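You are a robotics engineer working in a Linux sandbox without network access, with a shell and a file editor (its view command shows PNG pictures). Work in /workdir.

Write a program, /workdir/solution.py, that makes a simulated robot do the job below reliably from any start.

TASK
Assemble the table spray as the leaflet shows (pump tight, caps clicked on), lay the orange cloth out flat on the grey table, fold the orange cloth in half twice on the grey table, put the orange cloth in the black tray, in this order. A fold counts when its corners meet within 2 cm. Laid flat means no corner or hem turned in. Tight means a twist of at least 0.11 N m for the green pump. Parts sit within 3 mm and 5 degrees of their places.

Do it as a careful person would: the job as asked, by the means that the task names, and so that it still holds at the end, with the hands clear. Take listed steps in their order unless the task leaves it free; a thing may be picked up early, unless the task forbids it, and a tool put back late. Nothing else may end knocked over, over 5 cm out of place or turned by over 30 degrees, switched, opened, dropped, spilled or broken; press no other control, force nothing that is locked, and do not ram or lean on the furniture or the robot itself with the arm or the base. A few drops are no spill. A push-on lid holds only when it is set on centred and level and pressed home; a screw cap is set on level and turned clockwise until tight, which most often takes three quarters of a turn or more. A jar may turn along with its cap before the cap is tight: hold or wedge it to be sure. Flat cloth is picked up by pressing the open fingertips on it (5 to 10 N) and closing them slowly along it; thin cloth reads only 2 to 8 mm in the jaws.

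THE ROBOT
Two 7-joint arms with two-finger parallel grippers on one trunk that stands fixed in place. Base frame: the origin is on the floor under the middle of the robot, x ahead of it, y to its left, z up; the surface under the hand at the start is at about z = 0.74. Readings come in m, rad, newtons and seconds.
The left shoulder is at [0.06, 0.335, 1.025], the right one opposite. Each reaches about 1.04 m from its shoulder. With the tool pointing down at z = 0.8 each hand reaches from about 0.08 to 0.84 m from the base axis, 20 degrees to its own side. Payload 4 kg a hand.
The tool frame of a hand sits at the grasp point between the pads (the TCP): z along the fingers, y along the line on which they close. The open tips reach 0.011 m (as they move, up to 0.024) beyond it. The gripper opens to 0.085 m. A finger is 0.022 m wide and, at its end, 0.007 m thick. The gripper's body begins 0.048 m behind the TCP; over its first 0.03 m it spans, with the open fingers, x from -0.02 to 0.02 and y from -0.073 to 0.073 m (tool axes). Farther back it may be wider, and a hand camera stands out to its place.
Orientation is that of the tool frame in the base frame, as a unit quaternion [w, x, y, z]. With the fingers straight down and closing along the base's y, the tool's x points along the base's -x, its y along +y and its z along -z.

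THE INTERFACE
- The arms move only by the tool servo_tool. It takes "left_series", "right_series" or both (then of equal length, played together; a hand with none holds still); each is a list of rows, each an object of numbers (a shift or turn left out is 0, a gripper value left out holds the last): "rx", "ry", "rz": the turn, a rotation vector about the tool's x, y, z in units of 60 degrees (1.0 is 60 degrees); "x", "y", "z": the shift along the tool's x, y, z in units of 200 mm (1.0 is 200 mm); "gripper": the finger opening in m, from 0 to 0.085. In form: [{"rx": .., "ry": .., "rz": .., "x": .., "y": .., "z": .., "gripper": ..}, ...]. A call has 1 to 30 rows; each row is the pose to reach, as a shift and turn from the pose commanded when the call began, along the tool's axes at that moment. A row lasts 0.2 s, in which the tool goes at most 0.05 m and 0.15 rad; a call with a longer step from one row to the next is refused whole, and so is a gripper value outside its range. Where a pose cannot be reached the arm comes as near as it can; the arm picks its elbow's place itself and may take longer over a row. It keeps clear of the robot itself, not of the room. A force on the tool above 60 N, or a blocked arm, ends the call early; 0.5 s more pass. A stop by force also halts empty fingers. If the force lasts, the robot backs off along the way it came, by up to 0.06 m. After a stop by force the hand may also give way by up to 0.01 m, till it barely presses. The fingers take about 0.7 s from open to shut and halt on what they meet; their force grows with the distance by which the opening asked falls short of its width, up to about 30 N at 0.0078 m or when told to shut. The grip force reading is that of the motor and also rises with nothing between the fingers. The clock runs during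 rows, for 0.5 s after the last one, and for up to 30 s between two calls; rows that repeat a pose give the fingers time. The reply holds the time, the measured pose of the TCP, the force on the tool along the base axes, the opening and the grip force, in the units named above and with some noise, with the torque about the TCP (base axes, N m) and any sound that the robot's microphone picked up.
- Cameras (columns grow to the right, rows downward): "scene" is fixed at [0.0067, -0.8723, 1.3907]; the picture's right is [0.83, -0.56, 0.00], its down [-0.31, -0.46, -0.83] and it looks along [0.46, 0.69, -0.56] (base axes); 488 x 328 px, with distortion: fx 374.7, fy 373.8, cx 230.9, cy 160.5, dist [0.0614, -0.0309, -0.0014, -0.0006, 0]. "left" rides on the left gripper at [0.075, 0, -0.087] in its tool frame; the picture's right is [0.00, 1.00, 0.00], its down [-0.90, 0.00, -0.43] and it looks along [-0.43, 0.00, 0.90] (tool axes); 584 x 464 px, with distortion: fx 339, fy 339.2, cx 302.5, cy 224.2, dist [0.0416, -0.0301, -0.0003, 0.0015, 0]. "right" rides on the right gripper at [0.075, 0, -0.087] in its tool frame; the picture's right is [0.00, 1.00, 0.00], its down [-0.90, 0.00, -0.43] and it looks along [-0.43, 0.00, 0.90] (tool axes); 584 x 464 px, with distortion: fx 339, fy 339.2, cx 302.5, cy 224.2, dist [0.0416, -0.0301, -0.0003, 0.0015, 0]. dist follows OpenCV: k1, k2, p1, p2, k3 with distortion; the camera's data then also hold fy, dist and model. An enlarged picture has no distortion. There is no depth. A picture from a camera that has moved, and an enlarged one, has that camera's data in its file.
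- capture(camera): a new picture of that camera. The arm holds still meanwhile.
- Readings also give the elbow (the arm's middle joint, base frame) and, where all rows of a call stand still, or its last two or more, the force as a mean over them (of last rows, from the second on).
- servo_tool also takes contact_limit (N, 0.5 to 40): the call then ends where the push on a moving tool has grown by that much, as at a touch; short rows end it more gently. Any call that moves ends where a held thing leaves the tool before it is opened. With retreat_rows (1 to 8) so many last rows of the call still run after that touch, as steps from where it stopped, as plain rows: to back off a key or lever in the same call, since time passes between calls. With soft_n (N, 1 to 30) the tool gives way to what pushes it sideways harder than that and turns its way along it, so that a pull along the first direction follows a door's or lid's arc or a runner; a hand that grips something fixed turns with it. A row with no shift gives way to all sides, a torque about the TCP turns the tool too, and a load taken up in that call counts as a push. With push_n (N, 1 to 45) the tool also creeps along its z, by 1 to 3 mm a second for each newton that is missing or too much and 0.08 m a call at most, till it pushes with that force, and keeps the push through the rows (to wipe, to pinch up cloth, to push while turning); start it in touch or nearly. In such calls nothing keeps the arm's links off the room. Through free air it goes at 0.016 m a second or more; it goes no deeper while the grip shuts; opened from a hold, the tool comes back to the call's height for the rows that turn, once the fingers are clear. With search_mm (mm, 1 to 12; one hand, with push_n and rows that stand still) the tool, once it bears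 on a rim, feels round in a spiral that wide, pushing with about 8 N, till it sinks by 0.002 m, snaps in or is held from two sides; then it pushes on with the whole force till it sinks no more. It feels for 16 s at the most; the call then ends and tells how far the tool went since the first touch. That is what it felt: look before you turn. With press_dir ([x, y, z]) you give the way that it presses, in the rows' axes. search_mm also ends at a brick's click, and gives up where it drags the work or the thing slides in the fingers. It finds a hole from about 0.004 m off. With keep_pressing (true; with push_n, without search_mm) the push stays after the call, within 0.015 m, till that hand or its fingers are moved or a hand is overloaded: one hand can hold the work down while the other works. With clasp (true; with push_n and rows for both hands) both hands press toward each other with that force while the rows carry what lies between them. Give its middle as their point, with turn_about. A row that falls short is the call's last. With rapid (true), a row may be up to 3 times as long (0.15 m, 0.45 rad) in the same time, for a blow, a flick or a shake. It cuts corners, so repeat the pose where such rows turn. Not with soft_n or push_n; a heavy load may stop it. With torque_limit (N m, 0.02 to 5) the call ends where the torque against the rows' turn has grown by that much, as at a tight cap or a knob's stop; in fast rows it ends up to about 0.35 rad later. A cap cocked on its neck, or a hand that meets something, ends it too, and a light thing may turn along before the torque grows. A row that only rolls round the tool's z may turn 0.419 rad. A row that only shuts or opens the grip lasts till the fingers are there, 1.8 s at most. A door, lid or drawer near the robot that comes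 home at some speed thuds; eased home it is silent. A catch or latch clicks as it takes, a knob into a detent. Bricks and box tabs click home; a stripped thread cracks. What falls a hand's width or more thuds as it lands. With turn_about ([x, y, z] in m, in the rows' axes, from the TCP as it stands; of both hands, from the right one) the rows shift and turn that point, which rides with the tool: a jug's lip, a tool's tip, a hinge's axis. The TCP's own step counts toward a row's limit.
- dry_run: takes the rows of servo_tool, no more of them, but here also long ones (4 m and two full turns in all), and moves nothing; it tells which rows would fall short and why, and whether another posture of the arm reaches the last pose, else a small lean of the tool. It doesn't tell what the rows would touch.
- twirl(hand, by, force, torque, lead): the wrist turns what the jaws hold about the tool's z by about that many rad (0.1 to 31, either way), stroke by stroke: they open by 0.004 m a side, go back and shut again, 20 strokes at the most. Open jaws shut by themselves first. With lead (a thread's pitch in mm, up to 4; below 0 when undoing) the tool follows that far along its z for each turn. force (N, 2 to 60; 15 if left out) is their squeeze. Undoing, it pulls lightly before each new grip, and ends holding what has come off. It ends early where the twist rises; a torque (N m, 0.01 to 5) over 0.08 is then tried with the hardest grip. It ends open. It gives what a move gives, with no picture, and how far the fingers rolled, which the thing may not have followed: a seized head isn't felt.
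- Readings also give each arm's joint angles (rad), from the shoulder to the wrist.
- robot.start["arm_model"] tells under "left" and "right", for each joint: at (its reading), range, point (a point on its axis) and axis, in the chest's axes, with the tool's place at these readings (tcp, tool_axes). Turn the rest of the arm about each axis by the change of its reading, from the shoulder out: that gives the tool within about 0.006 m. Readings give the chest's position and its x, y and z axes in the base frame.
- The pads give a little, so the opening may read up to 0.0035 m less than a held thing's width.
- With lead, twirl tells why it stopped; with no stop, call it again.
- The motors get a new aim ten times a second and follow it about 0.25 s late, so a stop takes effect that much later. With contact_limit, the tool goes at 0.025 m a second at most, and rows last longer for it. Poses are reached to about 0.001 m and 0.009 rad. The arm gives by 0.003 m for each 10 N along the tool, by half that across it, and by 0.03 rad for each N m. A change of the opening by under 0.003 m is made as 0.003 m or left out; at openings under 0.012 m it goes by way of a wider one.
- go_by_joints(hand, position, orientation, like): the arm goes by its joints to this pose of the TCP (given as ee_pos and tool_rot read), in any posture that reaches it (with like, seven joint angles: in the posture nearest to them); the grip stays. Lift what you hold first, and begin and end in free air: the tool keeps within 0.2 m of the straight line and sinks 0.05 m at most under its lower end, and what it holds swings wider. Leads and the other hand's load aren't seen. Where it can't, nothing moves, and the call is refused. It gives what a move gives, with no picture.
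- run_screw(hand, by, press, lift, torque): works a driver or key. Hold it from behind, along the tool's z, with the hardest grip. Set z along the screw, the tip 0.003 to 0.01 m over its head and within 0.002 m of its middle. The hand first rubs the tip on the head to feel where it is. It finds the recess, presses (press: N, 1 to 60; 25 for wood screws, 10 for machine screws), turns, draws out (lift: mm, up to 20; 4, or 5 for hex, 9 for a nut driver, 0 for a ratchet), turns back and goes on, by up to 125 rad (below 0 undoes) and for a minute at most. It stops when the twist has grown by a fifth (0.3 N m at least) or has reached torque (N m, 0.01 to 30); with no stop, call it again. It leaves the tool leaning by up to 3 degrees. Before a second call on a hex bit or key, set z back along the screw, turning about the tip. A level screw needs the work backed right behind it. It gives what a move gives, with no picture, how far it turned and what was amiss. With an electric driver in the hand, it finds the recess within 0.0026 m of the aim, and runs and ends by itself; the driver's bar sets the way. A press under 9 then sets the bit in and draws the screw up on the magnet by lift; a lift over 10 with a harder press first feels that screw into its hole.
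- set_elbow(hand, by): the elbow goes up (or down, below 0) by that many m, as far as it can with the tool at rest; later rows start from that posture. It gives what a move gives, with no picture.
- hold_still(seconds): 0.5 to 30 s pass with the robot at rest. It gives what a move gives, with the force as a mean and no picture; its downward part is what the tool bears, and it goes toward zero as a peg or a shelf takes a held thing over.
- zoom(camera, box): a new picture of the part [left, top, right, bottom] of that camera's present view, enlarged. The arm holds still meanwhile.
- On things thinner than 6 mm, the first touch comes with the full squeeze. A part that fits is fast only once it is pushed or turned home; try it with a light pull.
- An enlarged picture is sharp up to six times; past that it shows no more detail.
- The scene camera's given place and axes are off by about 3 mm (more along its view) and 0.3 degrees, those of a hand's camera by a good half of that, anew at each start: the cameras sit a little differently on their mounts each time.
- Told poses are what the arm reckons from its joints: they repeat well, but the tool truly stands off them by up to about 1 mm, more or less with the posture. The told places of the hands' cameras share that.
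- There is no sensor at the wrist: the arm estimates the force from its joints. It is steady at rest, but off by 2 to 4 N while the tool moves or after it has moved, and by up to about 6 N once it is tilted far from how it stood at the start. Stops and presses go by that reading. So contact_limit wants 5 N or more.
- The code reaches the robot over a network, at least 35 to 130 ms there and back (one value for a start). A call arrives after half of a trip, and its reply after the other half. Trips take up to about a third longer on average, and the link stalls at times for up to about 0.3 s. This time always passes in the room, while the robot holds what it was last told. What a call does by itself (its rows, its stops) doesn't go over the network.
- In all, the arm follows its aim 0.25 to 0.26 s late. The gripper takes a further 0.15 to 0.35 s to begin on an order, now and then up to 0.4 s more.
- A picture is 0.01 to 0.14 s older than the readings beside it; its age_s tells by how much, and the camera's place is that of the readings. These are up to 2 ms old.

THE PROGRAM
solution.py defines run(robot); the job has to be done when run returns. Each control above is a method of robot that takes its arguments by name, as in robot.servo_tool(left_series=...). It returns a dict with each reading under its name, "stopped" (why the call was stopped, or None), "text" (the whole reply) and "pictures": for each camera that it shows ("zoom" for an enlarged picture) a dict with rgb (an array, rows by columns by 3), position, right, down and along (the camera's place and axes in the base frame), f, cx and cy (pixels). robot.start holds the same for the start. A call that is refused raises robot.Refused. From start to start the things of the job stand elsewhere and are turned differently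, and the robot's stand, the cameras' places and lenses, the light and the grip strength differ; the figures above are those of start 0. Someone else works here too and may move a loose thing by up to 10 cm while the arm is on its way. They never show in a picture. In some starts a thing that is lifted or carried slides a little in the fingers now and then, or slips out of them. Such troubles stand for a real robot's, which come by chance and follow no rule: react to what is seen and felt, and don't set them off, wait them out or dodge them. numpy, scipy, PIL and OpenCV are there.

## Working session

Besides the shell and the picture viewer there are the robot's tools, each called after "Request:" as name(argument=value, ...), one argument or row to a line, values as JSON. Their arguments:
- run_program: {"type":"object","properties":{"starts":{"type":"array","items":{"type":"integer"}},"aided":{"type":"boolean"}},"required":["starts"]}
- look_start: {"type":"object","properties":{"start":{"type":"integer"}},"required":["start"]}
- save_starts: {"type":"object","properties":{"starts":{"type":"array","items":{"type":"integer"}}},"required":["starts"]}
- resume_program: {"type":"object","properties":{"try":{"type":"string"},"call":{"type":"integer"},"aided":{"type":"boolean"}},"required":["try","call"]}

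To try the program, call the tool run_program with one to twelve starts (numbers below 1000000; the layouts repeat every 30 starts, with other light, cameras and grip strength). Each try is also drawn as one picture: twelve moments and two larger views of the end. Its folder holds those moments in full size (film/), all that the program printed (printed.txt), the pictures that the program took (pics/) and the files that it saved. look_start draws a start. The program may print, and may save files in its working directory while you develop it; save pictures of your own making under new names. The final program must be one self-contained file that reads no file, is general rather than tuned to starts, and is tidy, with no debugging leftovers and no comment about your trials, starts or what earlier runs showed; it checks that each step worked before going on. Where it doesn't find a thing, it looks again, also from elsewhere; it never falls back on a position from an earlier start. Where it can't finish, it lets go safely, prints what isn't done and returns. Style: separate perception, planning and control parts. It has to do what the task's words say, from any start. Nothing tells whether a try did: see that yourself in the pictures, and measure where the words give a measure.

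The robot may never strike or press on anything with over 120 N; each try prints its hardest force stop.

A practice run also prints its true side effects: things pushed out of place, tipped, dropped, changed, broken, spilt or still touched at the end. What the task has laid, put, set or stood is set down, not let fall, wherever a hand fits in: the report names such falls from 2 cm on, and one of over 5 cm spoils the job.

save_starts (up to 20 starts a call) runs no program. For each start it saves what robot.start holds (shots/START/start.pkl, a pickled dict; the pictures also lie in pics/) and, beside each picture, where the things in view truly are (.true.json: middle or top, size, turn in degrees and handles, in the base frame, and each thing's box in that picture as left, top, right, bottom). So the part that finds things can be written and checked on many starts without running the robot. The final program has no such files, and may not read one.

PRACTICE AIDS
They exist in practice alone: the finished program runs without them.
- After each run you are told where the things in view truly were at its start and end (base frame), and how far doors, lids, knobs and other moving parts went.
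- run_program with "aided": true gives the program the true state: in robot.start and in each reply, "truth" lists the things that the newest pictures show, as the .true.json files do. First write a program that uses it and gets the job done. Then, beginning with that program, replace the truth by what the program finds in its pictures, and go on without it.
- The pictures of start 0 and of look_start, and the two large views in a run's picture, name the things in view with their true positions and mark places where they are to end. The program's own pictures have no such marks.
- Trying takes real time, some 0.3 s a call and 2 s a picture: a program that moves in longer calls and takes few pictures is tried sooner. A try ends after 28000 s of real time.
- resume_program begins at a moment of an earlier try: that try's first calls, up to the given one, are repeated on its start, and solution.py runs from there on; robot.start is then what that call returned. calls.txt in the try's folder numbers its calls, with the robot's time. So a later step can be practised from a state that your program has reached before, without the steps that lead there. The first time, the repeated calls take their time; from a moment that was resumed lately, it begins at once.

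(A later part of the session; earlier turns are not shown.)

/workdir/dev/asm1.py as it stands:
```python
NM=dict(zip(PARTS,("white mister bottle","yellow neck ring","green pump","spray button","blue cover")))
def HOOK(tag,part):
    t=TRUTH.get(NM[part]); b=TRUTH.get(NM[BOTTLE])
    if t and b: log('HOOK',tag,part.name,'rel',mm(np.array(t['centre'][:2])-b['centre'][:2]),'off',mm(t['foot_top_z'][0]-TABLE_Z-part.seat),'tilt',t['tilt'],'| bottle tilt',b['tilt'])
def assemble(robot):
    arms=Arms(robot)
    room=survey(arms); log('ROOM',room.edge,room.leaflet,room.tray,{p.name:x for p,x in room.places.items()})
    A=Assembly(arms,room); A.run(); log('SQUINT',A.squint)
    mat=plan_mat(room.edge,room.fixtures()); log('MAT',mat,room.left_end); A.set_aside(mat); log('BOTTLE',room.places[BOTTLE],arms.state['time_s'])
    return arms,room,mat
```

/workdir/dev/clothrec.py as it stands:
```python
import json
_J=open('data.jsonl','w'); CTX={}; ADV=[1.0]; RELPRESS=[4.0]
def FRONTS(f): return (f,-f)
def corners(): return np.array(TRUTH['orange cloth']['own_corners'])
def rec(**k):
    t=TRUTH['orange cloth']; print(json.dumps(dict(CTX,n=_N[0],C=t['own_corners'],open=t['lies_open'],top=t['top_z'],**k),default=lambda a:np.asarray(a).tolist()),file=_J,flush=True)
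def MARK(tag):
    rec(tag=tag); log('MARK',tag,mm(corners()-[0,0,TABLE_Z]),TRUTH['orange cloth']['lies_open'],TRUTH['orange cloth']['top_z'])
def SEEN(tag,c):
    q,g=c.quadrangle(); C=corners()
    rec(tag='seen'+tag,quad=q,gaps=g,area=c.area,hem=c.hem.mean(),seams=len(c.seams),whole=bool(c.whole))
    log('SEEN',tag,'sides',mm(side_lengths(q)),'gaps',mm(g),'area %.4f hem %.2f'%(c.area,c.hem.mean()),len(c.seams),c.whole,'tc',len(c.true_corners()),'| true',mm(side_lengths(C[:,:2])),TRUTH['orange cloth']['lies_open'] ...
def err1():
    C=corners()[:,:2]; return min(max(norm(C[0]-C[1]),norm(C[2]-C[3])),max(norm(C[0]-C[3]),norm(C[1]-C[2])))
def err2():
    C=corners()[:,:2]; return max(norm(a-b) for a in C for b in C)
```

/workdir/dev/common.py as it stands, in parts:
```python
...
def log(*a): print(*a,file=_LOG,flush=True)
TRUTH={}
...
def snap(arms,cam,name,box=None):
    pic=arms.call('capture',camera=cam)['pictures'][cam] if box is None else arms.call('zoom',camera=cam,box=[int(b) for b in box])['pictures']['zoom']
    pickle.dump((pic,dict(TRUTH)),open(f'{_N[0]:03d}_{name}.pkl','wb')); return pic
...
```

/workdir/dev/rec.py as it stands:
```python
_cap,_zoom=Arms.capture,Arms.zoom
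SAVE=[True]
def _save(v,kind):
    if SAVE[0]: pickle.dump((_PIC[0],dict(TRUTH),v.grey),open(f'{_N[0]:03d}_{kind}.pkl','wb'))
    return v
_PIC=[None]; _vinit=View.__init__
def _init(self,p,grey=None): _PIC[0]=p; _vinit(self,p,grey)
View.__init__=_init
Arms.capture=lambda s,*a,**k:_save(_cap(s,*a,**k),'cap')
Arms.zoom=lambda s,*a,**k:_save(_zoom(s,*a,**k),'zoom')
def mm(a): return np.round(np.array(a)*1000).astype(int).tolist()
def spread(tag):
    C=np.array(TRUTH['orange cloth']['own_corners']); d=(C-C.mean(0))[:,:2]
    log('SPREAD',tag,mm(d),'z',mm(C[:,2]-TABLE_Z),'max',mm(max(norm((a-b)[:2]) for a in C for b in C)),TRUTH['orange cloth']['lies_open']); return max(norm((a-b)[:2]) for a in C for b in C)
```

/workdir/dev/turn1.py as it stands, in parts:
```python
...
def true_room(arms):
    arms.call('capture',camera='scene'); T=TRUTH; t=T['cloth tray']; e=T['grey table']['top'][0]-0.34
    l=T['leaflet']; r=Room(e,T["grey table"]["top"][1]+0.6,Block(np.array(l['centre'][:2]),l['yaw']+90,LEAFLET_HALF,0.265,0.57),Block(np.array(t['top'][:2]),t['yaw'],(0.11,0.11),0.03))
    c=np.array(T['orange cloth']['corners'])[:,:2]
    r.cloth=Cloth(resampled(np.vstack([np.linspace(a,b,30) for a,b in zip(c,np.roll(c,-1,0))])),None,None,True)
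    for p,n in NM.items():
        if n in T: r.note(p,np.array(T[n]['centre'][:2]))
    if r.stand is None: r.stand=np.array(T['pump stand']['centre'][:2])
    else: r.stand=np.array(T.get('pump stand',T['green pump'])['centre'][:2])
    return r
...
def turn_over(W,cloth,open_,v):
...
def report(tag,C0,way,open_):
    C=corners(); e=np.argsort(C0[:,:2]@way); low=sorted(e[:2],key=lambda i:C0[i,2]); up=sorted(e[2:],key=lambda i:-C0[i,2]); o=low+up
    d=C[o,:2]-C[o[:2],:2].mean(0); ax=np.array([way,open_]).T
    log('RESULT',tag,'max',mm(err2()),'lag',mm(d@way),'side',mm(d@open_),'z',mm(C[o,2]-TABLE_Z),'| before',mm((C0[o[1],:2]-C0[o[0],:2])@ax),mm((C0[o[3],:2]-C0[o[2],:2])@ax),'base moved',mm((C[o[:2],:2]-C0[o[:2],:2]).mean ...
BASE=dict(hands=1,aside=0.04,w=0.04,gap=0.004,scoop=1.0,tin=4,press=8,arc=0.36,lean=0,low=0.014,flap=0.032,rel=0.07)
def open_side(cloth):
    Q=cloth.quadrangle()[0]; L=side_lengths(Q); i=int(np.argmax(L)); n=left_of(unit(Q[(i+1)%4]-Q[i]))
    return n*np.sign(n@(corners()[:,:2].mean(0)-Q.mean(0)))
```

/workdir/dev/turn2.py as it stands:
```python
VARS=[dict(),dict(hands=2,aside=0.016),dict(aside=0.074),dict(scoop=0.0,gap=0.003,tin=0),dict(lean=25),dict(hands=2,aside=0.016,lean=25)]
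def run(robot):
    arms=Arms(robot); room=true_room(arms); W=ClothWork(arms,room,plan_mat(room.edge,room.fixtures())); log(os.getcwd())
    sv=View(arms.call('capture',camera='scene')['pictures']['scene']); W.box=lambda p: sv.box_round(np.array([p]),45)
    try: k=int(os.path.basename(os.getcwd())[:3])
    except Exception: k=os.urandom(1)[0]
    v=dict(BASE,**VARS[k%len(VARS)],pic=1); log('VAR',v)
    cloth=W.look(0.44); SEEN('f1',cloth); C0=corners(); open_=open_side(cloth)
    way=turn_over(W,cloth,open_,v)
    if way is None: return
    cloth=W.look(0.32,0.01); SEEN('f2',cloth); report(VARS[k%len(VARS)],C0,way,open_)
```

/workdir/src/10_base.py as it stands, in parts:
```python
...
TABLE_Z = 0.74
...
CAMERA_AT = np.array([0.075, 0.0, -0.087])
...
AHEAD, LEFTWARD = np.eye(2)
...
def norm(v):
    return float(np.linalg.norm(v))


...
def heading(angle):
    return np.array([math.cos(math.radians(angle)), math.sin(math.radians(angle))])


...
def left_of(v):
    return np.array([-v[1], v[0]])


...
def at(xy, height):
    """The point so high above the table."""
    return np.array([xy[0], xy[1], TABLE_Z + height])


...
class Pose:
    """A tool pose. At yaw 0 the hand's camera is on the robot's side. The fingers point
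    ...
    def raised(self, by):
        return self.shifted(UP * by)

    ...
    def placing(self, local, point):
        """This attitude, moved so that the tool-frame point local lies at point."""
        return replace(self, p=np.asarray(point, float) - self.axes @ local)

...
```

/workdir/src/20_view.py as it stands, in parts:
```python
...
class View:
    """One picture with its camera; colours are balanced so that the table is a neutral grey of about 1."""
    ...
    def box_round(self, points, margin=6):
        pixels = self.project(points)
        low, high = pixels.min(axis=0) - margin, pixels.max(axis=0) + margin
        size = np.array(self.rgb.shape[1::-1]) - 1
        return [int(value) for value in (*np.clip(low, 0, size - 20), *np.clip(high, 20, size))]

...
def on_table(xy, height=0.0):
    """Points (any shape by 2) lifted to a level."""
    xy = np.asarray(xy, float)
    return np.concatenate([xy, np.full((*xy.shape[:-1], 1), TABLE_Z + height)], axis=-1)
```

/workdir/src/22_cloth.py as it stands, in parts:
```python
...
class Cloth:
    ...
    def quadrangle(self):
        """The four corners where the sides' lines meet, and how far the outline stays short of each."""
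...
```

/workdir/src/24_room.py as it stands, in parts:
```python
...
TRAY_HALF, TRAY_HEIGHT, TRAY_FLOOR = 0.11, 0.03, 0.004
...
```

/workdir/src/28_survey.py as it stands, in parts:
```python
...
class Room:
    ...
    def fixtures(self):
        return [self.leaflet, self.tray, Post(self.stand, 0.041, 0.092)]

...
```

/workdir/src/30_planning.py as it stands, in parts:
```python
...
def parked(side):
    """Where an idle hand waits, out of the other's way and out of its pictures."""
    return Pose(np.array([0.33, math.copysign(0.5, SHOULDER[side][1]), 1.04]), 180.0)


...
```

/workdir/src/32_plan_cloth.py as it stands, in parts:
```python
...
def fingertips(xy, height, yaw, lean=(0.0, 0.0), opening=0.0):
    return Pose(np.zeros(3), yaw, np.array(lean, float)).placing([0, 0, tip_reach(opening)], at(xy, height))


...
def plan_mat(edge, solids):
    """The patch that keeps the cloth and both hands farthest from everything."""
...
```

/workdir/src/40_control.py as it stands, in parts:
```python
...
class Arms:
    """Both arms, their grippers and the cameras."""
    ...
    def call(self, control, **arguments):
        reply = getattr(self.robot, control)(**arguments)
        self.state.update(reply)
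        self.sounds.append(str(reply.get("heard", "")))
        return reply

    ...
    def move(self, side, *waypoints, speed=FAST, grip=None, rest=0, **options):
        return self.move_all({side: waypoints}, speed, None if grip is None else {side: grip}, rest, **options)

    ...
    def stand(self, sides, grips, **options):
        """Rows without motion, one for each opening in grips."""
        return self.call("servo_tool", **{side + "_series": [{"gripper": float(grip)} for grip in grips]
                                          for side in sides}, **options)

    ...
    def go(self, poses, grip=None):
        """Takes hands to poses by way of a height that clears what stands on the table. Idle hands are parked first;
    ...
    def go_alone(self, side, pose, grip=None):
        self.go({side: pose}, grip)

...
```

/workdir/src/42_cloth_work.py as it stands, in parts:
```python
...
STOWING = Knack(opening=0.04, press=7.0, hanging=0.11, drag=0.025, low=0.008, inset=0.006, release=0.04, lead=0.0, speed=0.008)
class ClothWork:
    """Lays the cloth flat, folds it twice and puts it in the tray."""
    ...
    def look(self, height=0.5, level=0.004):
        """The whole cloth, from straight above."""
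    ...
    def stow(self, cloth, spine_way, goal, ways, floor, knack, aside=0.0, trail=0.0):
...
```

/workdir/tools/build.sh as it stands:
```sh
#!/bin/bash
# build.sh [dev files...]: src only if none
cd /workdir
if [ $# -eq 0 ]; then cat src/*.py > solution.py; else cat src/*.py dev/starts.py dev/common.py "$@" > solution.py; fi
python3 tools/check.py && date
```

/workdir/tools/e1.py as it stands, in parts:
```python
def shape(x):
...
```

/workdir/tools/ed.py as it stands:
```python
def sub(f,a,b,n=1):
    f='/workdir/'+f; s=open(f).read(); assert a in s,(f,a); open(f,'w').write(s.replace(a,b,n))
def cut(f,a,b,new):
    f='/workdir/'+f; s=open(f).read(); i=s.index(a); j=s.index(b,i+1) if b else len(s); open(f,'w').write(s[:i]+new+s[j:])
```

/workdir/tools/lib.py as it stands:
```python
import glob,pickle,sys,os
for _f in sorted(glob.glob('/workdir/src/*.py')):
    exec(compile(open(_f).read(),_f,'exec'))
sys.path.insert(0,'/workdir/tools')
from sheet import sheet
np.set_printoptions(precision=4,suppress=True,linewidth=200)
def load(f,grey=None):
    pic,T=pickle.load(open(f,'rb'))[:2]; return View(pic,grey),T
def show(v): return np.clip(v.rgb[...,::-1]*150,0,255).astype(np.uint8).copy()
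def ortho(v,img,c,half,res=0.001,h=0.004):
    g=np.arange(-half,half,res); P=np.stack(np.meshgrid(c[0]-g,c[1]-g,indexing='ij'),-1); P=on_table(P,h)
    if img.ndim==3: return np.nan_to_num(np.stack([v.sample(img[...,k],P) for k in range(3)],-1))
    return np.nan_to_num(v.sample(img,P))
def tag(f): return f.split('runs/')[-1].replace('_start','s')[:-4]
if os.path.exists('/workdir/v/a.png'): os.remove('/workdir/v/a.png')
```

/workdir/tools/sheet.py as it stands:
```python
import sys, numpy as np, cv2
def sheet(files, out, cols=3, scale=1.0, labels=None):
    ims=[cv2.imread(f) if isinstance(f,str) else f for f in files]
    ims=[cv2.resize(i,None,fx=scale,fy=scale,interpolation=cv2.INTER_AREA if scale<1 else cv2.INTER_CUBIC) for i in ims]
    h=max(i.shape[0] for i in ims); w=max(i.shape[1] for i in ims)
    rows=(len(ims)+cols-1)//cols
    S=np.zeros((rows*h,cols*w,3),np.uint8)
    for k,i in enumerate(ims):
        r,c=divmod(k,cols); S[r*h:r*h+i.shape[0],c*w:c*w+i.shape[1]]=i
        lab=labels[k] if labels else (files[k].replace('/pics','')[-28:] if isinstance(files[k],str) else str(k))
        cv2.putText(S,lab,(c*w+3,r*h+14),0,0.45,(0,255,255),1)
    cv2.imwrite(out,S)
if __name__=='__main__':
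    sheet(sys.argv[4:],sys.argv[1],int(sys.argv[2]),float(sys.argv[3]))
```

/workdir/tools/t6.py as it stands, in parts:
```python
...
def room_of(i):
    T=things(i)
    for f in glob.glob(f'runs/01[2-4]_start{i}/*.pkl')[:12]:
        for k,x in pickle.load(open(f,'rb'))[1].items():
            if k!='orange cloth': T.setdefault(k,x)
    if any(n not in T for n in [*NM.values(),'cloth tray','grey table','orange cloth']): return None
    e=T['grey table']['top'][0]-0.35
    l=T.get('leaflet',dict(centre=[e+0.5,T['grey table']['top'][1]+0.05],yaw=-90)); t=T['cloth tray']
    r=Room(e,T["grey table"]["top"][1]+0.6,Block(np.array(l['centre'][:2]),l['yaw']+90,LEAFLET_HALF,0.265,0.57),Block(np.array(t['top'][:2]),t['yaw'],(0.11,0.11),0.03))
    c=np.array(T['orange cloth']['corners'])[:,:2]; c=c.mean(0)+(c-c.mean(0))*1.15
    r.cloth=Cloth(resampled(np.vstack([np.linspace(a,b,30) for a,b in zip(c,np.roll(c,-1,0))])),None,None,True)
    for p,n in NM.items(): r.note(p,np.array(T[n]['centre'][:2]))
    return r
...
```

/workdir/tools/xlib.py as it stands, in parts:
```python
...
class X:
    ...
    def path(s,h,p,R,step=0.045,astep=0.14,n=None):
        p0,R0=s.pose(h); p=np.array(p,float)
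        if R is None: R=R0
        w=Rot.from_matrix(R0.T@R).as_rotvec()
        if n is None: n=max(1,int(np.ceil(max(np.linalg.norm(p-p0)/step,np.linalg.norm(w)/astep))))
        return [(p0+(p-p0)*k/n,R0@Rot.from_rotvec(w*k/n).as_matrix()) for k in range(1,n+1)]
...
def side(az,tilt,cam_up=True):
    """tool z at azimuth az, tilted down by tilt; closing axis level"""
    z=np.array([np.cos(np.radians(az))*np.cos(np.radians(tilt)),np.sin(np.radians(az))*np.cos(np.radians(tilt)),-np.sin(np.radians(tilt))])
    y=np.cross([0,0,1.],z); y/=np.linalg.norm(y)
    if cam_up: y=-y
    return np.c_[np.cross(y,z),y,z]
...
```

```bash
cd /workdir; ls -d runs/02[5-9]*; for d in runs/02[5-9]*; do grep -v "^  \[" $d/log.txt | cut -c1-220; done
```

```text
runs/025_start60
runs/026_start5
/workdir/runs/026_start5
VAR {'hands': 1, 'aside': 0.074, 'w': 0.04, 'gap': 0.004, 'scoop': 1.0, 'tin': 4, 'press': 8, 'arc': 0.36, 'lean': 0, 'low': 0.014, 'flap': 0.032, 'rel': 0.07, 'pic': 1}
SEEN f1 sides [291, 291, 284, 292] gaps [5, 0, 1, 2] area 0.0849 hem 1.00 0 True tc 4 | true [294, 292, 290, 295] 1.0
TURNPLAN 15 [0.0294 0.9996] [array([-0., -4.])]
MARK pinched [[305, 185, 12], [281, -104, 6], [573, -112, 1], [569, 182, 1]] 0.95 0.759
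MARK hang [[319, 81, 97], [281, -104, 6], [573, -112, 1], [501, 158, 1]] 0.72 0.839
MARK down [[305, -42, 42], [281, -104, 6], [573, -112, 1], [465, 108, 1]] 0.57 0.782
MARK free [[283, -108, 15], [281, -104, 6], [573, -112, 1], [465, 108, 1]] 0.57 0.766
SEEN f2 sides [292, 143, 283, 145] gaps [0, 2, 0, 1] area 0.0477 hem 0.87 289 True tc 3 | true [4, 292, 245, 282] 0.57
RESULT {'aside': 0.074} max 292 lag [0, 0, 217, -4] side [-146, 146, -30, 144] z [1, 6, 1, 15] | before [0, 292] [4, 295] base moved [0, 0]
```

```bash
cd /workdir && stat -c '%n %y' runs/025_start60/{solution.py,film.png} runs/026_start5/{solution.py,log.txt,film.png} ; ls runs/026_start5; grep -n "ERR1\|sides" runs/013_start5/log.txt runs/014_start{12,17,20}/log.txt | cut -c1-120; grep -n -B3 ERR1 runs/013_start5/log.txt runs/014_start{12,17,20}/log.txt | grep "\[[0-9]*\] " | cut -c1-80
```

```text
runs/025_start60/solution.py 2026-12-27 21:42:29.927691526 +0000
runs/025_start60/film.png 1970-01-01 00:00:00.000000000 +0000
runs/026_start5/solution.py 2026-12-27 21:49:33.718335866 +0000
runs/026_start5/log.txt 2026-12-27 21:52:17.577054879 +0000
runs/026_start5/film.png 1970-01-01 00:00:00.000000000 +0000
005_cap.pkl
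007_cap.pkl
008_zoom.pkl
015_top.pkl
017_down.pkl
021_cap.pkl
023_cap.pkl
024_zoom.pkl
calls.txt
data.jsonl
film
film.png
log.txt
pics
printed.txt
solution.py
runs/013_start5/log.txt:18:ERR1 [[2.0, -4.0], [5.0, -5.0]]
runs/014_start12/log.txt:27:sides [0.1201 0.0886 0.2081 0.2276]
runs/014_start12/log.txt:47:sides [0.2921 0.2963 0.2905 0.253 ]
runs/014_start12/log.txt:67:sides [0.2936 0.2874 0.2972 0.2957]
runs/014_start12/log.txt:84:ERR1 [[7.0, -8.0], [-24.0, -9.0]]
runs/014_start17/log.txt:28:sides [0.119  0.0177 0.2365 0.2602]
runs/014_start17/log.txt:48:sides [0.2922 0.271  0.1763 0.2631]
runs/014_start17/log.txt:68:sides [0.2962 0.2861 0.296  0.2911]
runs/014_start17/log.txt:88:sides [0.295 0.29  0.297 0.292]
runs/014_start17/log.txt:105:ERR1 [[6.0, -7.0], [-3.0, -5.0]]
runs/014_start20/log.txt:26:sides [0.2668 0.2568 0.2834 0.286 ]
runs/014_start20/log.txt:46:sides [0.2919 0.2916 0.2936 0.2967]
runs/014_start20/log.txt:63:ERR1 [[4.0, -5.0], [1.0, -2.0]]
runs/013_start5/log.txt-15-  [12] 78.0 servo  L [0.4594, 0.1714, 0.8633] y90 l[0
runs/013_start5/log.txt-16-  [13] 81.7 servo  L [0.3643, 0.0383, 1.0193] y180 l[
runs/014_start12/log.txt-81-  [75] 178.4 servo  L [0.5425, 0.1579, 0.8631] y90 l
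runs/014_start12/log.txt-82-  [76] 182.9 servo  L [0.4475, 0.0245, 1.0187] y180 
runs/014_start17/log.txt-102-  [92] 201.7 servo  L [0.5406, 0.1468, 0.8627] y90 
runs/014_start17/log.txt-103-  [93] 206.1 servo  L [0.3304, 0.4689, 1.0193] y180
runs/014_start20/log.txt-60-  [57] 124.9 servo  L [0.4916, 0.121, 0.8625] y90 l[
runs/014_start20/log.txt-61-  [58] 129.2 servo  L [0.3309, 0.4694, 1.0202] y180 
```

```bash
cd /workdir && python3 - <<'E'
import sys; sys.path.insert(0,'tools')
from ed import *
sub('dev/turn1.py',"T=TRUTH; t=","""T=TRUTH
    import glob
    for f in sorted(glob.glob('/workdir/runs/0[12]*_start%s/*.pkl'%os.getcwd().split('start')[-1]))[:12]:
        for k,x in pickle.load(open(f,'rb'))[1].items(): T.setdefault(k,x)
    t=""")
sub('dev/turn1.py',"l=T['leaflet']","l=T.get('leaflet',dict(centre=[e+0.5,T['grey table']['top'][1]+0.05],yaw=-90))")
sub('dev/turn2.py',"VARS[k%len(VARS)],pic","VARS[(k-27)%len(VARS)],pic")
sub('dev/turn2.py',"report(VARS[k%len(VARS)]","report(VARS[(k-27)%len(VARS)]")
E
cat > tools/res.sh <<'E'
cd /workdir; for n in "$@"; do for d in runs/${n}_*; do echo "== $d"; grep "^RESULT\|^MARK\|PLAN\|^SEEN f2\|^SEEN st\|^ERR" $d/log.txt | cut -c1-220; grep -B1 "^MARK pinched" $d/log.txt | grep -o "o0.[0-9]* g" | tr '\n' ' '; echo; done; done
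E
tools/build.sh dev/rec.py dev/clothrec.py dev/asm1.py dev/turn1.py dev/turn2.py
```

```text
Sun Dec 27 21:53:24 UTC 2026
```

Request:
resume_program(
  try="023_start60",
  call=75,
  aided=true,
)

```text
start 60: the program ran to its end; ended at 223 s after 18 calls; force stops 0; side effects: none; picture: runs/027_start60/film.png
truly, at the start (base frame, m): white mister bottle middle [0.606, 0.162, 0.803], turned 129.0 degrees; yellow neck ring middle [0.31, 0.251, 0.744], turned -175.0 degrees; green pump middle [0.382, 0.122, 0.809], turned -86.0 degrees; spray button middle [0.574, 0.002, 0.748], turned -99.0 degrees; blue cover middle [0.37, 0.218, 0.756], turned -163.0 degrees; orange cloth middle [0.363, -0.079, 0.756], its own corners [[0.446, -0.025, 0.745], [0.416, -0.119, 0.743], [0.431, -0.186, 0.744], [0.214, -0.052, 0.76]], 33% lying open; grey table top [0.53, -0.11, 0.74], turned -90.0 degrees; cloth tray top [0.375, -0.45, 0.744], turned -102.0 degrees; pump stand middle [0.382, 0.122, 0.786], turned -86.0 degrees; black tray middle [0.375, -0.45, 0.755], turned -102.0 degrees; leaflet middle [0.764, -0.021, 0.873], turned -92.0 degrees
truly, at the end (base frame, m): white mister bottle middle [0.606, 0.162, 0.803], turned 129.0 degrees; yellow neck ring middle [0.31, 0.251, 0.744], turned -175.0 degrees; green pump middle [0.382, 0.122, 0.809], turned -86.0 degrees; spray button middle [0.578, 0.01, 0.748], turned -117.0 degrees; blue cover middle [0.37, 0.218, 0.756], turned -163.0 degrees; orange cloth middle [0.401, -0.039, 0.747], its own corners [[0.331, 0.035, 0.751], [0.336, 0.024, 0.757], [0.336, 0.033, 0.741], [0.329, 0.033, 0.743]], 27% lying open; grey table top [0.53, -0.11, 0.74], turned -90.0 degrees; cloth tray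 top [0.375, -0.45, 0.744], turned -102.0 degrees; pump stand middle [0.382, 0.122, 0.786], turned -86.0 degrees; leaflet middle [0.764, -0.021, 0.873], turned -92.0 degrees
```

Request:
resume_program(
  try="023_start60",
  call=75,
  aided=true,
)

```text
start 60: the program ran to its end; ended at 236 s after 20 calls; force stops 0; side effects: none; picture: runs/028_start60/film.png
truly, at the start (base frame, m): white mister bottle middle [0.606, 0.162, 0.803], turned 129.0 degrees; yellow neck ring middle [0.31, 0.251, 0.744], turned -175.0 degrees; green pump middle [0.382, 0.122, 0.809], turned -86.0 degrees; spray button middle [0.574, 0.002, 0.748], turned -99.0 degrees; blue cover middle [0.37, 0.218, 0.756], turned -163.0 degrees; orange cloth middle [0.363, -0.079, 0.756], its own corners [[0.446, -0.025, 0.745], [0.416, -0.119, 0.743], [0.431, -0.186, 0.744], [0.214, -0.052, 0.76]], 33% lying open; grey table top [0.53, -0.11, 0.74], turned -90.0 degrees; cloth tray top [0.375, -0.45, 0.744], turned -102.0 degrees; pump stand middle [0.382, 0.122, 0.786], turned -86.0 degrees; black tray middle [0.375, -0.45, 0.755], turned -102.0 degrees; leaflet middle [0.764, -0.021, 0.873], turned -92.0 degrees
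truly, at the end (base frame, m): white mister bottle middle [0.606, 0.162, 0.803], turned 129.0 degrees; yellow neck ring middle [0.31, 0.251, 0.744], turned -175.0 degrees; green pump middle [0.382, 0.122, 0.809], turned -86.0 degrees; spray button middle [0.578, 0.01, 0.748], turned -117.0 degrees; blue cover middle [0.37, 0.218, 0.756], turned -163.0 degrees; orange cloth middle [0.403, -0.04, 0.747], its own corners [[0.328, 0.031, 0.755], [0.335, 0.019, 0.761], [0.34, 0.03, 0.741], [0.333, 0.031, 0.743]], 26% lying open; grey table top [0.53, -0.11, 0.74], turned -90.0 degrees; cloth tray top [0.375, -0.45, 0.744], turned -102.0 degrees; pump stand middle [0.382, 0.122, 0.786], turned -86.0 degrees; leaflet middle [0.764, -0.021, 0.873], turned -92.0 degrees
```

```bash
cd /workdir; bash tools/res.sh 027 028; cat > tools/t21.py <<'E'
exec(open('/workdir/tools/lib.py').read())
ims=[]
for n in sys.argv[1:]:
    d=glob.glob(f'runs/{n}_*')[0]
    for f in sorted(glob.glob(d+'/*_top.pkl')+glob.glob(d+'/*_down.pkl'))+sorted(glob.glob(d+'/*_zoom.pkl'))[-1:]:
        im=pickle.load(open(f,'rb'))[0]['rgb'][...,::-1]; ims.append(cv2.resize(np.ascontiguousarray(im),(400,round(400*im.shape[0]/im.shape[1]))))
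sheet(ims,'/workdir/v/a.png',3,1.0)
E
python3 tools/t21.py 027 028
```

```text
== runs/027_start60
TURNPLAN 11 [-0.0157 -0.9999] [array([0., 4.])]
MARK pinched [[329, -245, 18], [337, -250, 6], [336, 30, 1], [329, 30, 2]] 0.48 0.759
MARK hang [[328, -125, 101], [337, -130, 90], [336, 30, 1], [329, 30, 2]] 0.33 0.846
MARK down [[329, -8, 26], [338, -14, 15], [336, 32, 1], [329, 32, 3]] 0.26 0.775
MARK free [[331, 35, 11], [336, 24, 17], [336, 33, 1], [329, 33, 3]] 0.27 0.778
SEEN f2 sides [146, 150, 147, 147] gaps [0, 2, 4, 4] area 0.0219 hem 0.51 165 True tc 3 | true [12, 9, 7, 3] 0.27
RESULT {} max 12 lag [0, 0, -2, 9] side [-3, 3, 2, -4] z [1, 3, 11, 17] | before [-1, 7] [1, -5] base moved [-1, 0]
o0.0068 g 
== runs/028_start60
TURNPLAN 10 [-0.0141 -0.9999] [array([0., 4.]), array([-20.,   4.])]
MARK pinched [[326, -244, 11], [333, -242, 3], [340, 27, 1], [334, 28, 2]] 0.47 0.761
MARK hang [[326, -122, 94], [333, -119, 85], [340, 27, 1], [334, 28, 2]] 0.32 0.844
MARK down [[329, -7, 23], [336, -4, 14], [340, 30, 1], [333, 31, 3]] 0.26 0.772
MARK free [[328, 31, 15], [335, 19, 21], [340, 30, 1], [333, 31, 3]] 0.26 0.768
SEEN f2 sides [151, 149, 148, 147] gaps [5, 1, 4, 2] area 0.0224 hem 0.48 156 True tc 2 | true [14, 12, 7, 5] 0.26
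RESULT {'hands': 2, 'aside': 0.016} max 14 lag [0, 0, 0, 12] side [-4, 4, 9, 1] z [1, 3, 15, 21] | before [-1, 7] [1, -5] base moved [1, -4]
o0.0061 g o0.0068 g 
```

View /workdir/v/a.png

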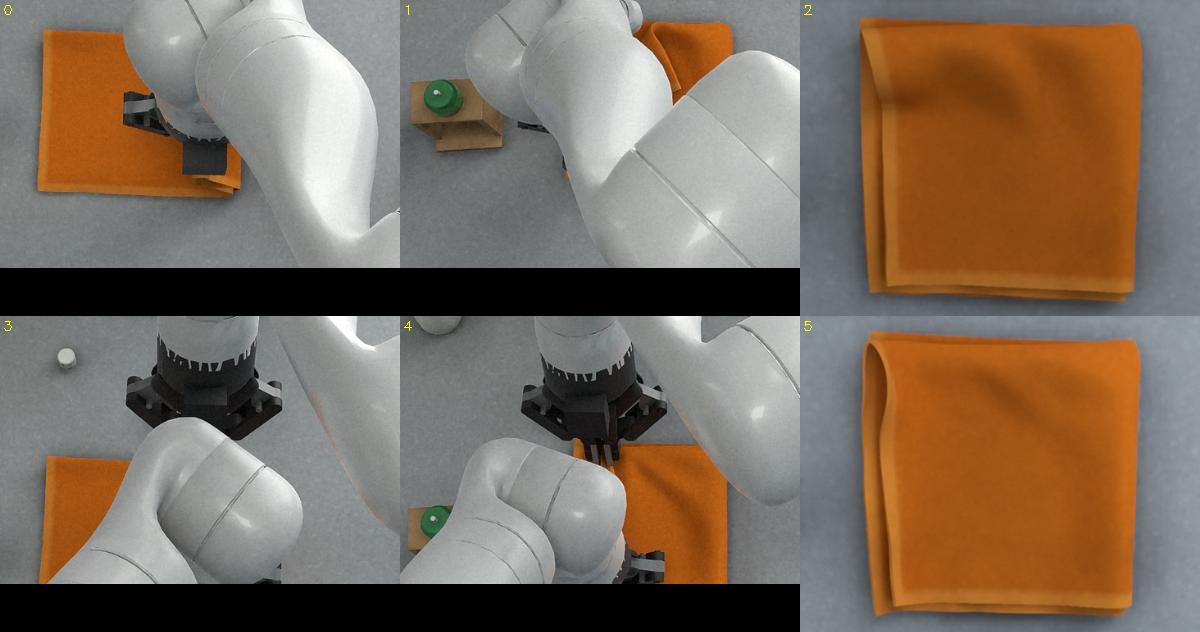

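```bash
cd /workdir && cat > dev/turn2.py <<'E'
VARS=[dict(aside=0.074,flap=0.029),dict(lean=25,flap=0.029),dict(w=0.032,flap=0.021),dict(flap=0.029,rel=0.02,low=0.02)]
K0=29
def after(tag,way):
    C=corners(); o=np.argsort(C[:,2]); d=C[:,:2]-C[:,:2].mean(0)
    log('RESULT',tag,'max',mm(err2()),'3d',mm(max(norm(a-b) for a in C for b in C)),'lag',mm(d[ORD]@way),'side',mm(d[ORD]@left_of(way)),'z',mm(C[ORD,2]-TABLE_Z),'top',TRUTH['orange cloth']['top_z'])
def run(robot):
    global ORD
    arms=Arms(robot); room=true_room(arms); W=ClothWork(arms,room,plan_mat(room.edge,room.fixtures()))
    k=(int(os.path.basename(os.getcwd())[:3])-K0)%len(VARS)
    v=dict(BASE,**VARS[k]); log('VAR',v)
    cloth=W.look(0.44); SEEN('f1',cloth); C0=corners(); open_=open_side(cloth)
    way=turn_over(W,cloth,open_,v)
    if way is None: return
    e=np.argsort(C0[:,:2]@way); ORD=sorted(e[:2],key=lambda i:C0[i,2])+sorted(e[2:],key=lambda i:-C0[i,2])
    cloth=W.look(0.32,0.01); SEEN('f2',cloth); report(VARS[k],C0,way,open_); after('f2',way)
    axes=[a for a in (heading(room.tray.angle+a) for a in (0,90,180,270)) if a[1]<-0.6]
    st=replace(STOWING,opening=0.04,lead=6,press=8,inset=0.006,release=0.04)
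    way=W.stow(cloth,way,room.tray.xy+axes[0]*0.012,axes,TRAY_FLOOR,st,0.0,0.07)
    cloth=W.look(0.32,0.01); SEEN('st',cloth); after('st',way); log('RESULT in tray',mm((cloth.quadrangle()[0]-room.tray.xy)@np.array([way,left_of(way)]).T))
E
tools/build.sh dev/rec.py dev/clothrec.py dev/asm1.py dev/turn1.py dev/turn2.py
```

```text
UNDEFINED ORD in after
UNDEFINED ORD in after
UNDEFINED ORD in after
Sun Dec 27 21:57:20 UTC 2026
```

Request:
resume_program(
  try="023_start60",
  call=75,
  aided=true,
)

```text
start 60: the program ran to its end; ended at 254 s after 28 calls; force stops 0; side effects: none; picture: runs/029_start60/film.png
truly, at the start (base frame, m): white mister bottle middle [0.606, 0.162, 0.803], turned 129.0 degrees; yellow neck ring middle [0.31, 0.251, 0.744], turned -175.0 degrees; green pump middle [0.382, 0.122, 0.809], turned -86.0 degrees; spray button middle [0.574, 0.002, 0.748], turned -99.0 degrees; blue cover middle [0.37, 0.218, 0.756], turned -163.0 degrees; orange cloth middle [0.363, -0.079, 0.756], its own corners [[0.446, -0.025, 0.745], [0.416, -0.119, 0.743], [0.431, -0.186, 0.744], [0.214, -0.052, 0.76]], 33% lying open; grey table top [0.53, -0.11, 0.74], turned -90.0 degrees; cloth tray top [0.375, -0.45, 0.744], turned -102.0 degrees; pump stand middle [0.382, 0.122, 0.786], turned -86.0 degrees; black tray middle [0.375, -0.45, 0.755], turned -102.0 degrees; leaflet middle [0.764, -0.021, 0.873], turned -92.0 degrees
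truly, at the end (base frame, m): white mister bottle middle [0.606, 0.162, 0.803], turned 129.0 degrees; yellow neck ring middle [0.31, 0.251, 0.744], turned -175.0 degrees; green pump middle [0.382, 0.122, 0.809], turned -86.0 degrees; spray button middle [0.578, 0.01, 0.748], turned -117.0 degrees; blue cover middle [0.37, 0.218, 0.756], turned -163.0 degrees; orange cloth middle [0.377, -0.446, 0.75], its own corners [[0.326, -0.361, 0.757], [0.329, -0.371, 0.76], [0.328, -0.358, 0.745], [0.322, -0.36, 0.748]], 26% lying open; grey table top [0.53, -0.11, 0.74], turned -90.0 degrees; cloth tray top [0.375, -0.45, 0.744], turned -102.0 degrees; black tray middle [0.375, -0.45, 0.755], turned -102.0 degrees
```

Request:
resume_program(
  try="023_start60",
  call=75,
  aided=true,
)

```text
start 60: the program ran to its end; ended at 201 s after 4 calls; force stops 0; side effects: none; picture: runs/030_start60/film.png
truly, at the start (base frame, m): white mister bottle middle [0.606, 0.162, 0.803], turned 129.0 degrees; yellow neck ring middle [0.31, 0.251, 0.744], turned -175.0 degrees; green pump middle [0.382, 0.122, 0.809], turned -86.0 degrees; spray button middle [0.574, 0.002, 0.748], turned -99.0 degrees; blue cover middle [0.37, 0.218, 0.756], turned -163.0 degrees; orange cloth middle [0.363, -0.079, 0.756], its own corners [[0.446, -0.025, 0.745], [0.416, -0.119, 0.743], [0.431, -0.186, 0.744], [0.214, -0.052, 0.76]], 33% lying open; grey table top [0.53, -0.11, 0.74], turned -90.0 degrees; cloth tray top [0.375, -0.45, 0.744], turned -102.0 degrees; pump stand middle [0.382, 0.122, 0.786], turned -86.0 degrees; black tray middle [0.375, -0.45, 0.755], turned -102.0 degrees; leaflet middle [0.764, -0.021, 0.873], turned -92.0 degrees
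truly, at the end (base frame, m): white mister bottle middle [0.606, 0.162, 0.803], turned 129.0 degrees; yellow neck ring middle [0.31, 0.251, 0.744], turned -175.0 degrees; green pump middle [0.382, 0.122, 0.809], turned -86.0 degrees; spray button middle [0.578, 0.01, 0.748], turned -117.0 degrees; blue cover middle [0.37, 0.218, 0.756], turned -163.0 degrees; orange cloth middle [0.4, -0.118, 0.743], its own corners [[0.327, -0.266, 0.741], [0.332, -0.267, 0.741], [0.336, 0.031, 0.741], [0.329, 0.032, 0.742]], 51% lying open; grey table top [0.53, -0.11, 0.74], turned -90.0 degrees; cloth tray top [0.375, -0.45, 0.744], turned -102.0 degrees; pump stand middle [0.382, 0.122, 0.786], turned -86.0 degrees
```

Request:
resume_program(
  try="023_start60",
  call=75,
  aided=true,
)

```text
start 60: the program ran to its end; ended at 252 s after 28 calls; force stops 0; side effects: none; picture: runs/031_start60/film.png
truly, at the start (base frame, m): white mister bottle middle [0.606, 0.162, 0.803], turned 129.0 degrees; yellow neck ring middle [0.31, 0.251, 0.744], turned -175.0 degrees; green pump middle [0.382, 0.122, 0.809], turned -86.0 degrees; spray button middle [0.574, 0.002, 0.748], turned -99.0 degrees; blue cover middle [0.37, 0.218, 0.756], turned -163.0 degrees; orange cloth middle [0.363, -0.079, 0.756], its own corners [[0.446, -0.025, 0.745], [0.416, -0.119, 0.743], [0.431, -0.186, 0.744], [0.214, -0.052, 0.76]], 33% lying open; grey table top [0.53, -0.11, 0.74], turned -90.0 degrees; cloth tray top [0.375, -0.45, 0.744], turned -102.0 degrees; pump stand middle [0.382, 0.122, 0.786], turned -86.0 degrees; black tray middle [0.375, -0.45, 0.755], turned -102.0 degrees; leaflet middle [0.764, -0.021, 0.873], turned -92.0 degrees
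truly, at the end (base frame, m): white mister bottle middle [0.606, 0.162, 0.803], turned 129.0 degrees; yellow neck ring middle [0.31, 0.251, 0.744], turned -175.0 degrees; green pump middle [0.382, 0.122, 0.809], turned -86.0 degrees; spray button middle [0.578, 0.01, 0.748], turned -117.0 degrees; blue cover middle [0.37, 0.218, 0.756], turned -163.0 degrees; orange cloth middle [0.375, -0.452, 0.752], its own corners [[0.325, -0.361, 0.753], [0.327, -0.386, 0.762], [0.326, -0.366, 0.745], [0.318, -0.366, 0.747]], 26% lying open; grey table top [0.53, -0.11, 0.74], turned -90.0 degrees; cloth tray top [0.375, -0.45, 0.744], turned -102.0 degrees; black tray middle [0.375, -0.45, 0.755], turned -102.0 degrees
```

Request:
resume_program(
  try="023_start60",
  call=75,
  aided=true,
)

```text
start 60: the program ran to its end; ended at 251 s after 28 calls; force stops 0; side effects: none; picture: runs/032_start60/film.png
truly, at the start (base frame, m): white mister bottle middle [0.606, 0.162, 0.803], turned 129.0 degrees; yellow neck ring middle [0.31, 0.251, 0.744], turned -175.0 degrees; green pump middle [0.382, 0.122, 0.809], turned -86.0 degrees; spray button middle [0.574, 0.002, 0.748], turned -99.0 degrees; blue cover middle [0.37, 0.218, 0.756], turned -163.0 degrees; orange cloth middle [0.363, -0.079, 0.756], its own corners [[0.446, -0.025, 0.745], [0.416, -0.119, 0.743], [0.431, -0.186, 0.744], [0.214, -0.052, 0.76]], 33% lying open; grey table top [0.53, -0.11, 0.74], turned -90.0 degrees; cloth tray top [0.375, -0.45, 0.744], turned -102.0 degrees; pump stand middle [0.382, 0.122, 0.786], turned -86.0 degrees; black tray middle [0.375, -0.45, 0.755], turned -102.0 degrees; leaflet middle [0.764, -0.021, 0.873], turned -92.0 degrees
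truly, at the end (base frame, m): white mister bottle middle [0.606, 0.162, 0.803], turned 129.0 degrees; yellow neck ring middle [0.31, 0.251, 0.744], turned -175.0 degrees; green pump middle [0.382, 0.122, 0.809], turned -86.0 degrees; spray button middle [0.578, 0.01, 0.748], turned -117.0 degrees; blue cover middle [0.37, 0.218, 0.756], turned -163.0 degrees; orange cloth middle [0.378, -0.448, 0.75], its own corners [[0.323, -0.361, 0.754], [0.323, -0.375, 0.76], [0.329, -0.363, 0.745], [0.32, -0.368, 0.747]], 26% lying open; grey table top [0.53, -0.11, 0.74], turned -90.0 degrees; cloth tray top [0.375, -0.45, 0.744], turned -102.0 degrees; black tray middle [0.375, -0.45, 0.755], turned -102.0 degrees
```

```bash
cd /workdir; bash tools/res.sh 029 030 031 032 | grep -v "MARK hang\|MARK opened\|PLAN"; python3 - <<'E'
exec(open('/workdir/tools/lib.py').read())
ims=[]
for j in (-2,-1):
  for n in ('029','030','031','032'):
    d=glob.glob(f'runs/{n}_*')[0]; f=sorted(glob.glob(d+'/*_zoom.pkl'))[j]
    im=pickle.load(open(f,'rb'))[0]['rgb'][...,::-1]; ims.append(cv2.resize(np.ascontiguousarray(im),(380,round(380*im.shape[0]/im.shape[1]))))
sheet(ims,'/workdir/v/a.png',4,1.0)
E
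```

```text
== runs/029_start60
MARK pinched [[340, -260, 23], [348, -264, 1], [336, 30, 1], [329, 31, 2]] 0.48 0.767
MARK down [[335, -5, 39], [353, -29, 28], [336, 31, 1], [329, 32, 3]] 0.26 0.781
MARK free [[333, 36, 13], [338, 29, 16], [335, 31, 1], [329, 32, 3]] 0.27 0.77
SEEN f2 sides [147, 152, 147, 147] gaps [1, 2, 5, 4] area 0.0219 hem 0.50 88 True tc 3 | true [9, 4, 6, 6] 0.27
RESULT {'aside': 0.074, 'flap': 0.029} max 9 lag [0, 0, -5, 2] side [-3, 3, -1, -6] z [1, 3, 13, 16] | before [-1, 7] [1, -5] base moved [0, 0]
RESULT f2 max 9 3d 16 lag [1, 0, -4, 3] side [1, -5, -1, 4] z [1, 3, 13, 16] top 0.77
MARK pinched [[333, 36, 13], [338, 29, 16], [335, 31, 1], [329, 32, 3]] 0.24 0.77
MARK down [[325, -361, 17], [328, -372, 20], [328, -358, 5], [321, -360, 8]] 0.24 0.777
MARK free [[326, -361, 17], [329, -371, 20], [328, -358, 5], [322, -360, 8]] 0.26 0.771
SEEN st sides [152, 150, 146, 147] gaps [2, 4, 3, 5] area 0.0220 hem 0.44 236 True tc 2 | true [10, 13, 6, 4] 0.26
RESULT st max 13 3d 20 lag [-5, -2, -1, 8] side [1, -5, -1, 4] z [5, 8, 17, 20] top 0.771
RESULT in tray [[-72, 82], [-79, -70], [71, -73], [75, 73]]
o0.0061 g o0.0091 g 
== runs/030_start60

== runs/031_start60
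MARK pinched [[329, -251, 15], [338, -248, 3], [335, 27, 1], [328, 28, 2]] 0.49 0.759
MARK down [[331, 4, 23], [341, 3, 16], [336, 30, 1], [330, 31, 3]] 0.26 0.775
MARK free [[335, 40, 9], [343, 17, 18], [336, 30, 1], [329, 31, 4]] 0.26 0.776
SEEN f2 sides [147, 160, 147, 148] gaps [0, 6, 5, 3] area 0.0219 hem 0.51 306 True tc 3 | true [24, 15, 7, 11] 0.26
RESULT {'w': 0.032, 'flap': 0.021} max 24 lag [0, 0, -10, 13] side [-4, 4, -2, -11] z [1, 4, 9, 18] | before [-1, 7] [1, -5] base moved [1, 0]
RESULT f2 max 24 3d 26 lag [-1, -1, -10, 12] side [0, -7, -1, 7] z [1, 4, 9, 18] top 0.776
MARK pinched [[334, 39, 9], [343, 16, 18], [336, 29, 1], [329, 30, 4]] 0.24 0.775
MARK down [[325, -362, 13], [327, -386, 22], [326, -367, 5], [318, -367, 7]] 0.24 0.785
MARK free [[325, -361, 13], [327, -386, 22], [326, -366, 5], [318, -366, 7]] 0.26 0.784
SEEN st sides [149, 161, 150, 147] gaps [0, 5, 6, 4] area 0.0228 hem 0.49 274 True tc 1 | true [25, 20, 8, 9] 0.26
RESULT st max 25 3d 27 lag [-4, -2, -9, 15] side [1, -7, -1, 6] z [5, 7, 13, 22] top 0.784
RESULT in tray [[-70, 77], [-76, -72], [84, -74], [76, 76]]
o0.0029 g o0.0068 g 
== runs/032_start60
MARK pinched [[328, -243, 18], [337, -249, 6], [335, 29, 1], [328, 29, 2]] 0.48 0.759
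MARK down [[329, -4, 34], [338, -9, 22], [335, 29, 1], [328, 29, 2]] 0.25 0.782
MARK free [[330, 42, 8], [334, 29, 17], [335, 29, 1], [328, 29, 4]] 0.27 0.775
SEEN f2 sides [147, 156, 149, 149] gaps [5, 2, 6, 2] area 0.0226 hem 0.51 180 True tc 2 | true [14, 1, 7, 13] 0.27
RESULT {'flap': 0.029, 'rel': 0.02, 'low': 0.02} max 14 lag [0, 0, -13, 0] side [-3, 3, 2, -2] z [1, 4, 8, 17] | before [-1, 7] [1, -5] base moved [3, 1]
RESULT f2 max 14 3d 16 lag [3, 3, -10, 3] side [3, -4, -2, 2] z [1, 4, 8, 17] top 0.775
MARK pinched [[329, 40, 9], [334, 27, 17], [334, 27, 1], [327, 27, 4]] 0.24 0.775
MARK down [[322, -362, 14], [322, -376, 20], [328, -364, 5], [318, -370, 7]] 0.24 0.778
MARK free [[323, -361, 14], [323, -375, 20], [329, -363, 5], [320, -368, 7]] 0.26 0.777
SEEN st sides [149, 153, 144, 149] gaps [0, 2, 2, 4] area 0.0223 hem 0.51 180 True tc 2 | true [14, 13, 10, 8] 0.26
RESULT st max 14 3d 20 lag [-5, 2, -5, 8] side [4, -3, -2, 1] z [5, 7, 14, 20] top 0.777
RESULT in tray [[-73, 79], [-76, -70], [77, -67], [76, 77]]
o0.0065 g o0.0061 g Traceback (most recent call last):
  File "<stdin>", line 5, in <module>
IndexError: list index out of range
```

View /workdir/v/a.png

```text
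The path /workdir/v/a.png does not exist. Please provide a valid path.
```

```bash
cd /workdir && python3 - <<'E'
import sys; sys.path.insert(0,'tools')
from ed import *
sub('dev/turn2.py',"VARS=[dict(aside=0.074,flap=0.029),dict(lean=25,flap=0.029),dict(w=0.032,flap=0.021),dict(flap=0.029,rel=0.02,low=0.02)]\nK0=29","VARS=[dict(aside=0.074,flap=0.039,w=0.05)]\nK0=33; ORD=[]")
cut('dev/turn2.py',"    axes=[a",None,'''    def side(name):
        c=cloth.centre; p=Pose(np.zeros(3),180.,AHEAD*0+np.array([0,55.])).placing(CAMERA_AT,at(c-LEFTWARD*0.25,0.12))
        snap(arms,'scene',name,View(arms.call('capture',camera='scene')['pictures']['scene']).box_round(on_table(cloth.outline),12))
    arms.go({'right':parked('right')}); side('top')
    c=cloth.quadrangle()[0].mean(0)
    for nm,a,b in (('corner',-0.05,0.05),('mid',0,0),('far',-0.04,-0.05),('spine',0.055,0.05),('spinefar',0.055,-0.05)):
        p=fingertips(c+way*a+open_*b,0.0,180.,opening=0.03)
        arms.go_alone('right',p.raised(0.05),0.03) if nm=='corner' else arms.move('right',p.raised(0.05))
        arms.move('right',p.raised(0.015),speed=0.012); arms.stand(['right'],[0.03]*5,push_n=6); arms.move('right',p.raised(0.05),speed=0.012); after(nm,way)
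    arms.go({'right':parked('right')}); side('down')
    cloth=W.look(0.32,0.01)
''')
E
tools/build.sh dev/rec.py dev/clothrec.py dev/asm1.py dev/turn1.py dev/turn2.py
```

```text
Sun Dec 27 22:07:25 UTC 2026
```

Request:
resume_program(
  try="023_start60",
  call=75,
  aided=true,
)

```text
start 60: the program ran to its end; ended at 267 s after 44 calls; force stops 0; side effects: none; picture: runs/033_start60/film.png
truly, at the start (base frame, m): white mister bottle middle [0.606, 0.162, 0.803], turned 129.0 degrees; yellow neck ring middle [0.31, 0.251, 0.744], turned -175.0 degrees; green pump middle [0.382, 0.122, 0.809], turned -86.0 degrees; spray button middle [0.574, 0.002, 0.748], turned -99.0 degrees; blue cover middle [0.37, 0.218, 0.756], turned -163.0 degrees; orange cloth middle [0.363, -0.079, 0.756], its own corners [[0.446, -0.025, 0.745], [0.416, -0.119, 0.743], [0.431, -0.186, 0.744], [0.214, -0.052, 0.76]], 33% lying open; grey table top [0.53, -0.11, 0.74], turned -90.0 degrees; cloth tray top [0.375, -0.45, 0.744], turned -102.0 degrees; pump stand middle [0.382, 0.122, 0.786], turned -86.0 degrees; black tray middle [0.375, -0.45, 0.755], turned -102.0 degrees; leaflet middle [0.764, -0.021, 0.873], turned -92.0 degrees
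truly, at the end (base frame, m): white mister bottle middle [0.606, 0.162, 0.803], turned 129.0 degrees; yellow neck ring middle [0.31, 0.251, 0.744], turned -175.0 degrees; green pump middle [0.382, 0.122, 0.809], turned -86.0 degrees; spray button middle [0.578, 0.01, 0.748], turned -117.0 degrees; blue cover middle [0.37, 0.218, 0.756], turned -163.0 degrees; orange cloth middle [0.401, -0.039, 0.747], its own corners [[0.333, 0.042, 0.753], [0.342, 0.024, 0.754], [0.336, 0.03, 0.741], [0.329, 0.03, 0.743]], 27% lying open; grey table top [0.53, -0.11, 0.74], turned -90.0 degrees; cloth tray top [0.375, -0.45, 0.744], turned -102.0 degrees; pump stand middle [0.382, 0.122, 0.786], turned -86.0 degrees; leaflet middle [0.764, -0.021, 0.873], turned -92.0 degrees
```

```bash
cd /workdir; bash tools/res.sh 033 | grep -v "MARK hang\|MARK opened\|PLAN"; python3 - <<'E'
exec(open('/workdir/tools/lib.py').read())
ims=[]
for f in [sorted(glob.glob('runs/029*/*_zoom.pkl'))[-1],sorted(glob.glob('runs/032*/*_zoom.pkl'))[-1],sorted(glob.glob('runs/033*/*_zoom.pkl'))[-2],*glob.glob('runs/033*/*_top.pkl'),*glob.glob('runs/033*/*_down.pkl'),sorted(glob.glob('runs/033*/*_zoom.pkl'))[-1]]:
    im=pickle.load(open(f,'rb'))[0]['rgb'][...,::-1]; ims.append(cv2.resize(np.ascontiguousarray(im),(400,round(400*im.shape[0]/im.shape[1]))))
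sheet(ims,'/workdir/v/a.png',3,1.0)
E
```

```text
== runs/033_start60
MARK pinched [[344, -264, 1], [356, -263, 1], [336, 28, 1], [329, 28, 2]] 0.48 0.759
MARK down [[339, -31, 18], [350, -35, 14], [336, 29, 1], [329, 30, 3]] 0.26 0.781
MARK free [[332, 41, 13], [342, 24, 15], [336, 29, 1], [329, 30, 3]] 0.27 0.787
SEEN f2 sides [146, 156, 149, 147] gaps [5, 1, 7, 3] area 0.0226 hem 0.51 315 True tc 2 | true [20, 8, 7, 11] 0.27
RESULT {'aside': 0.074, 'flap': 0.039, 'w': 0.05} max 20 lag [0, 0, -11, 5] side [-4, 4, 1, -10] z [1, 3, 13, 15] | before [-1, 7] [1, -5] base moved [2, 0]
RESULT f2 max 20 3d 20 lag [2, 1, -10, 7] side [1, -6, -3, 7] z [1, 3, 13, 15] top 0.787
RESULT corner max 20 3d 20 lag [2, 1, -10, 7] side [1, -6, -3, 7] z [1, 3, 13, 14] top 0.787
RESULT mid max 20 3d 20 lag [2, 1, -10, 7] side [1, -6, -3, 7] z [1, 3, 13, 14] top 0.787
RESULT far max 20 3d 20 lag [1, 2, -10, 7] side [1, -6, -2, 7] z [1, 3, 13, 14] top 0.775
RESULT spine max 20 3d 20 lag [1, 2, -10, 7] side [1, -6, -2, 7] z [1, 3, 13, 14] top 0.775
RESULT spinefar max 20 3d 20 lag [1, 2, -10, 7] side [1, -6, -2, 7] z [1, 3, 13, 14] top 0.775
o0.0072 g 
```

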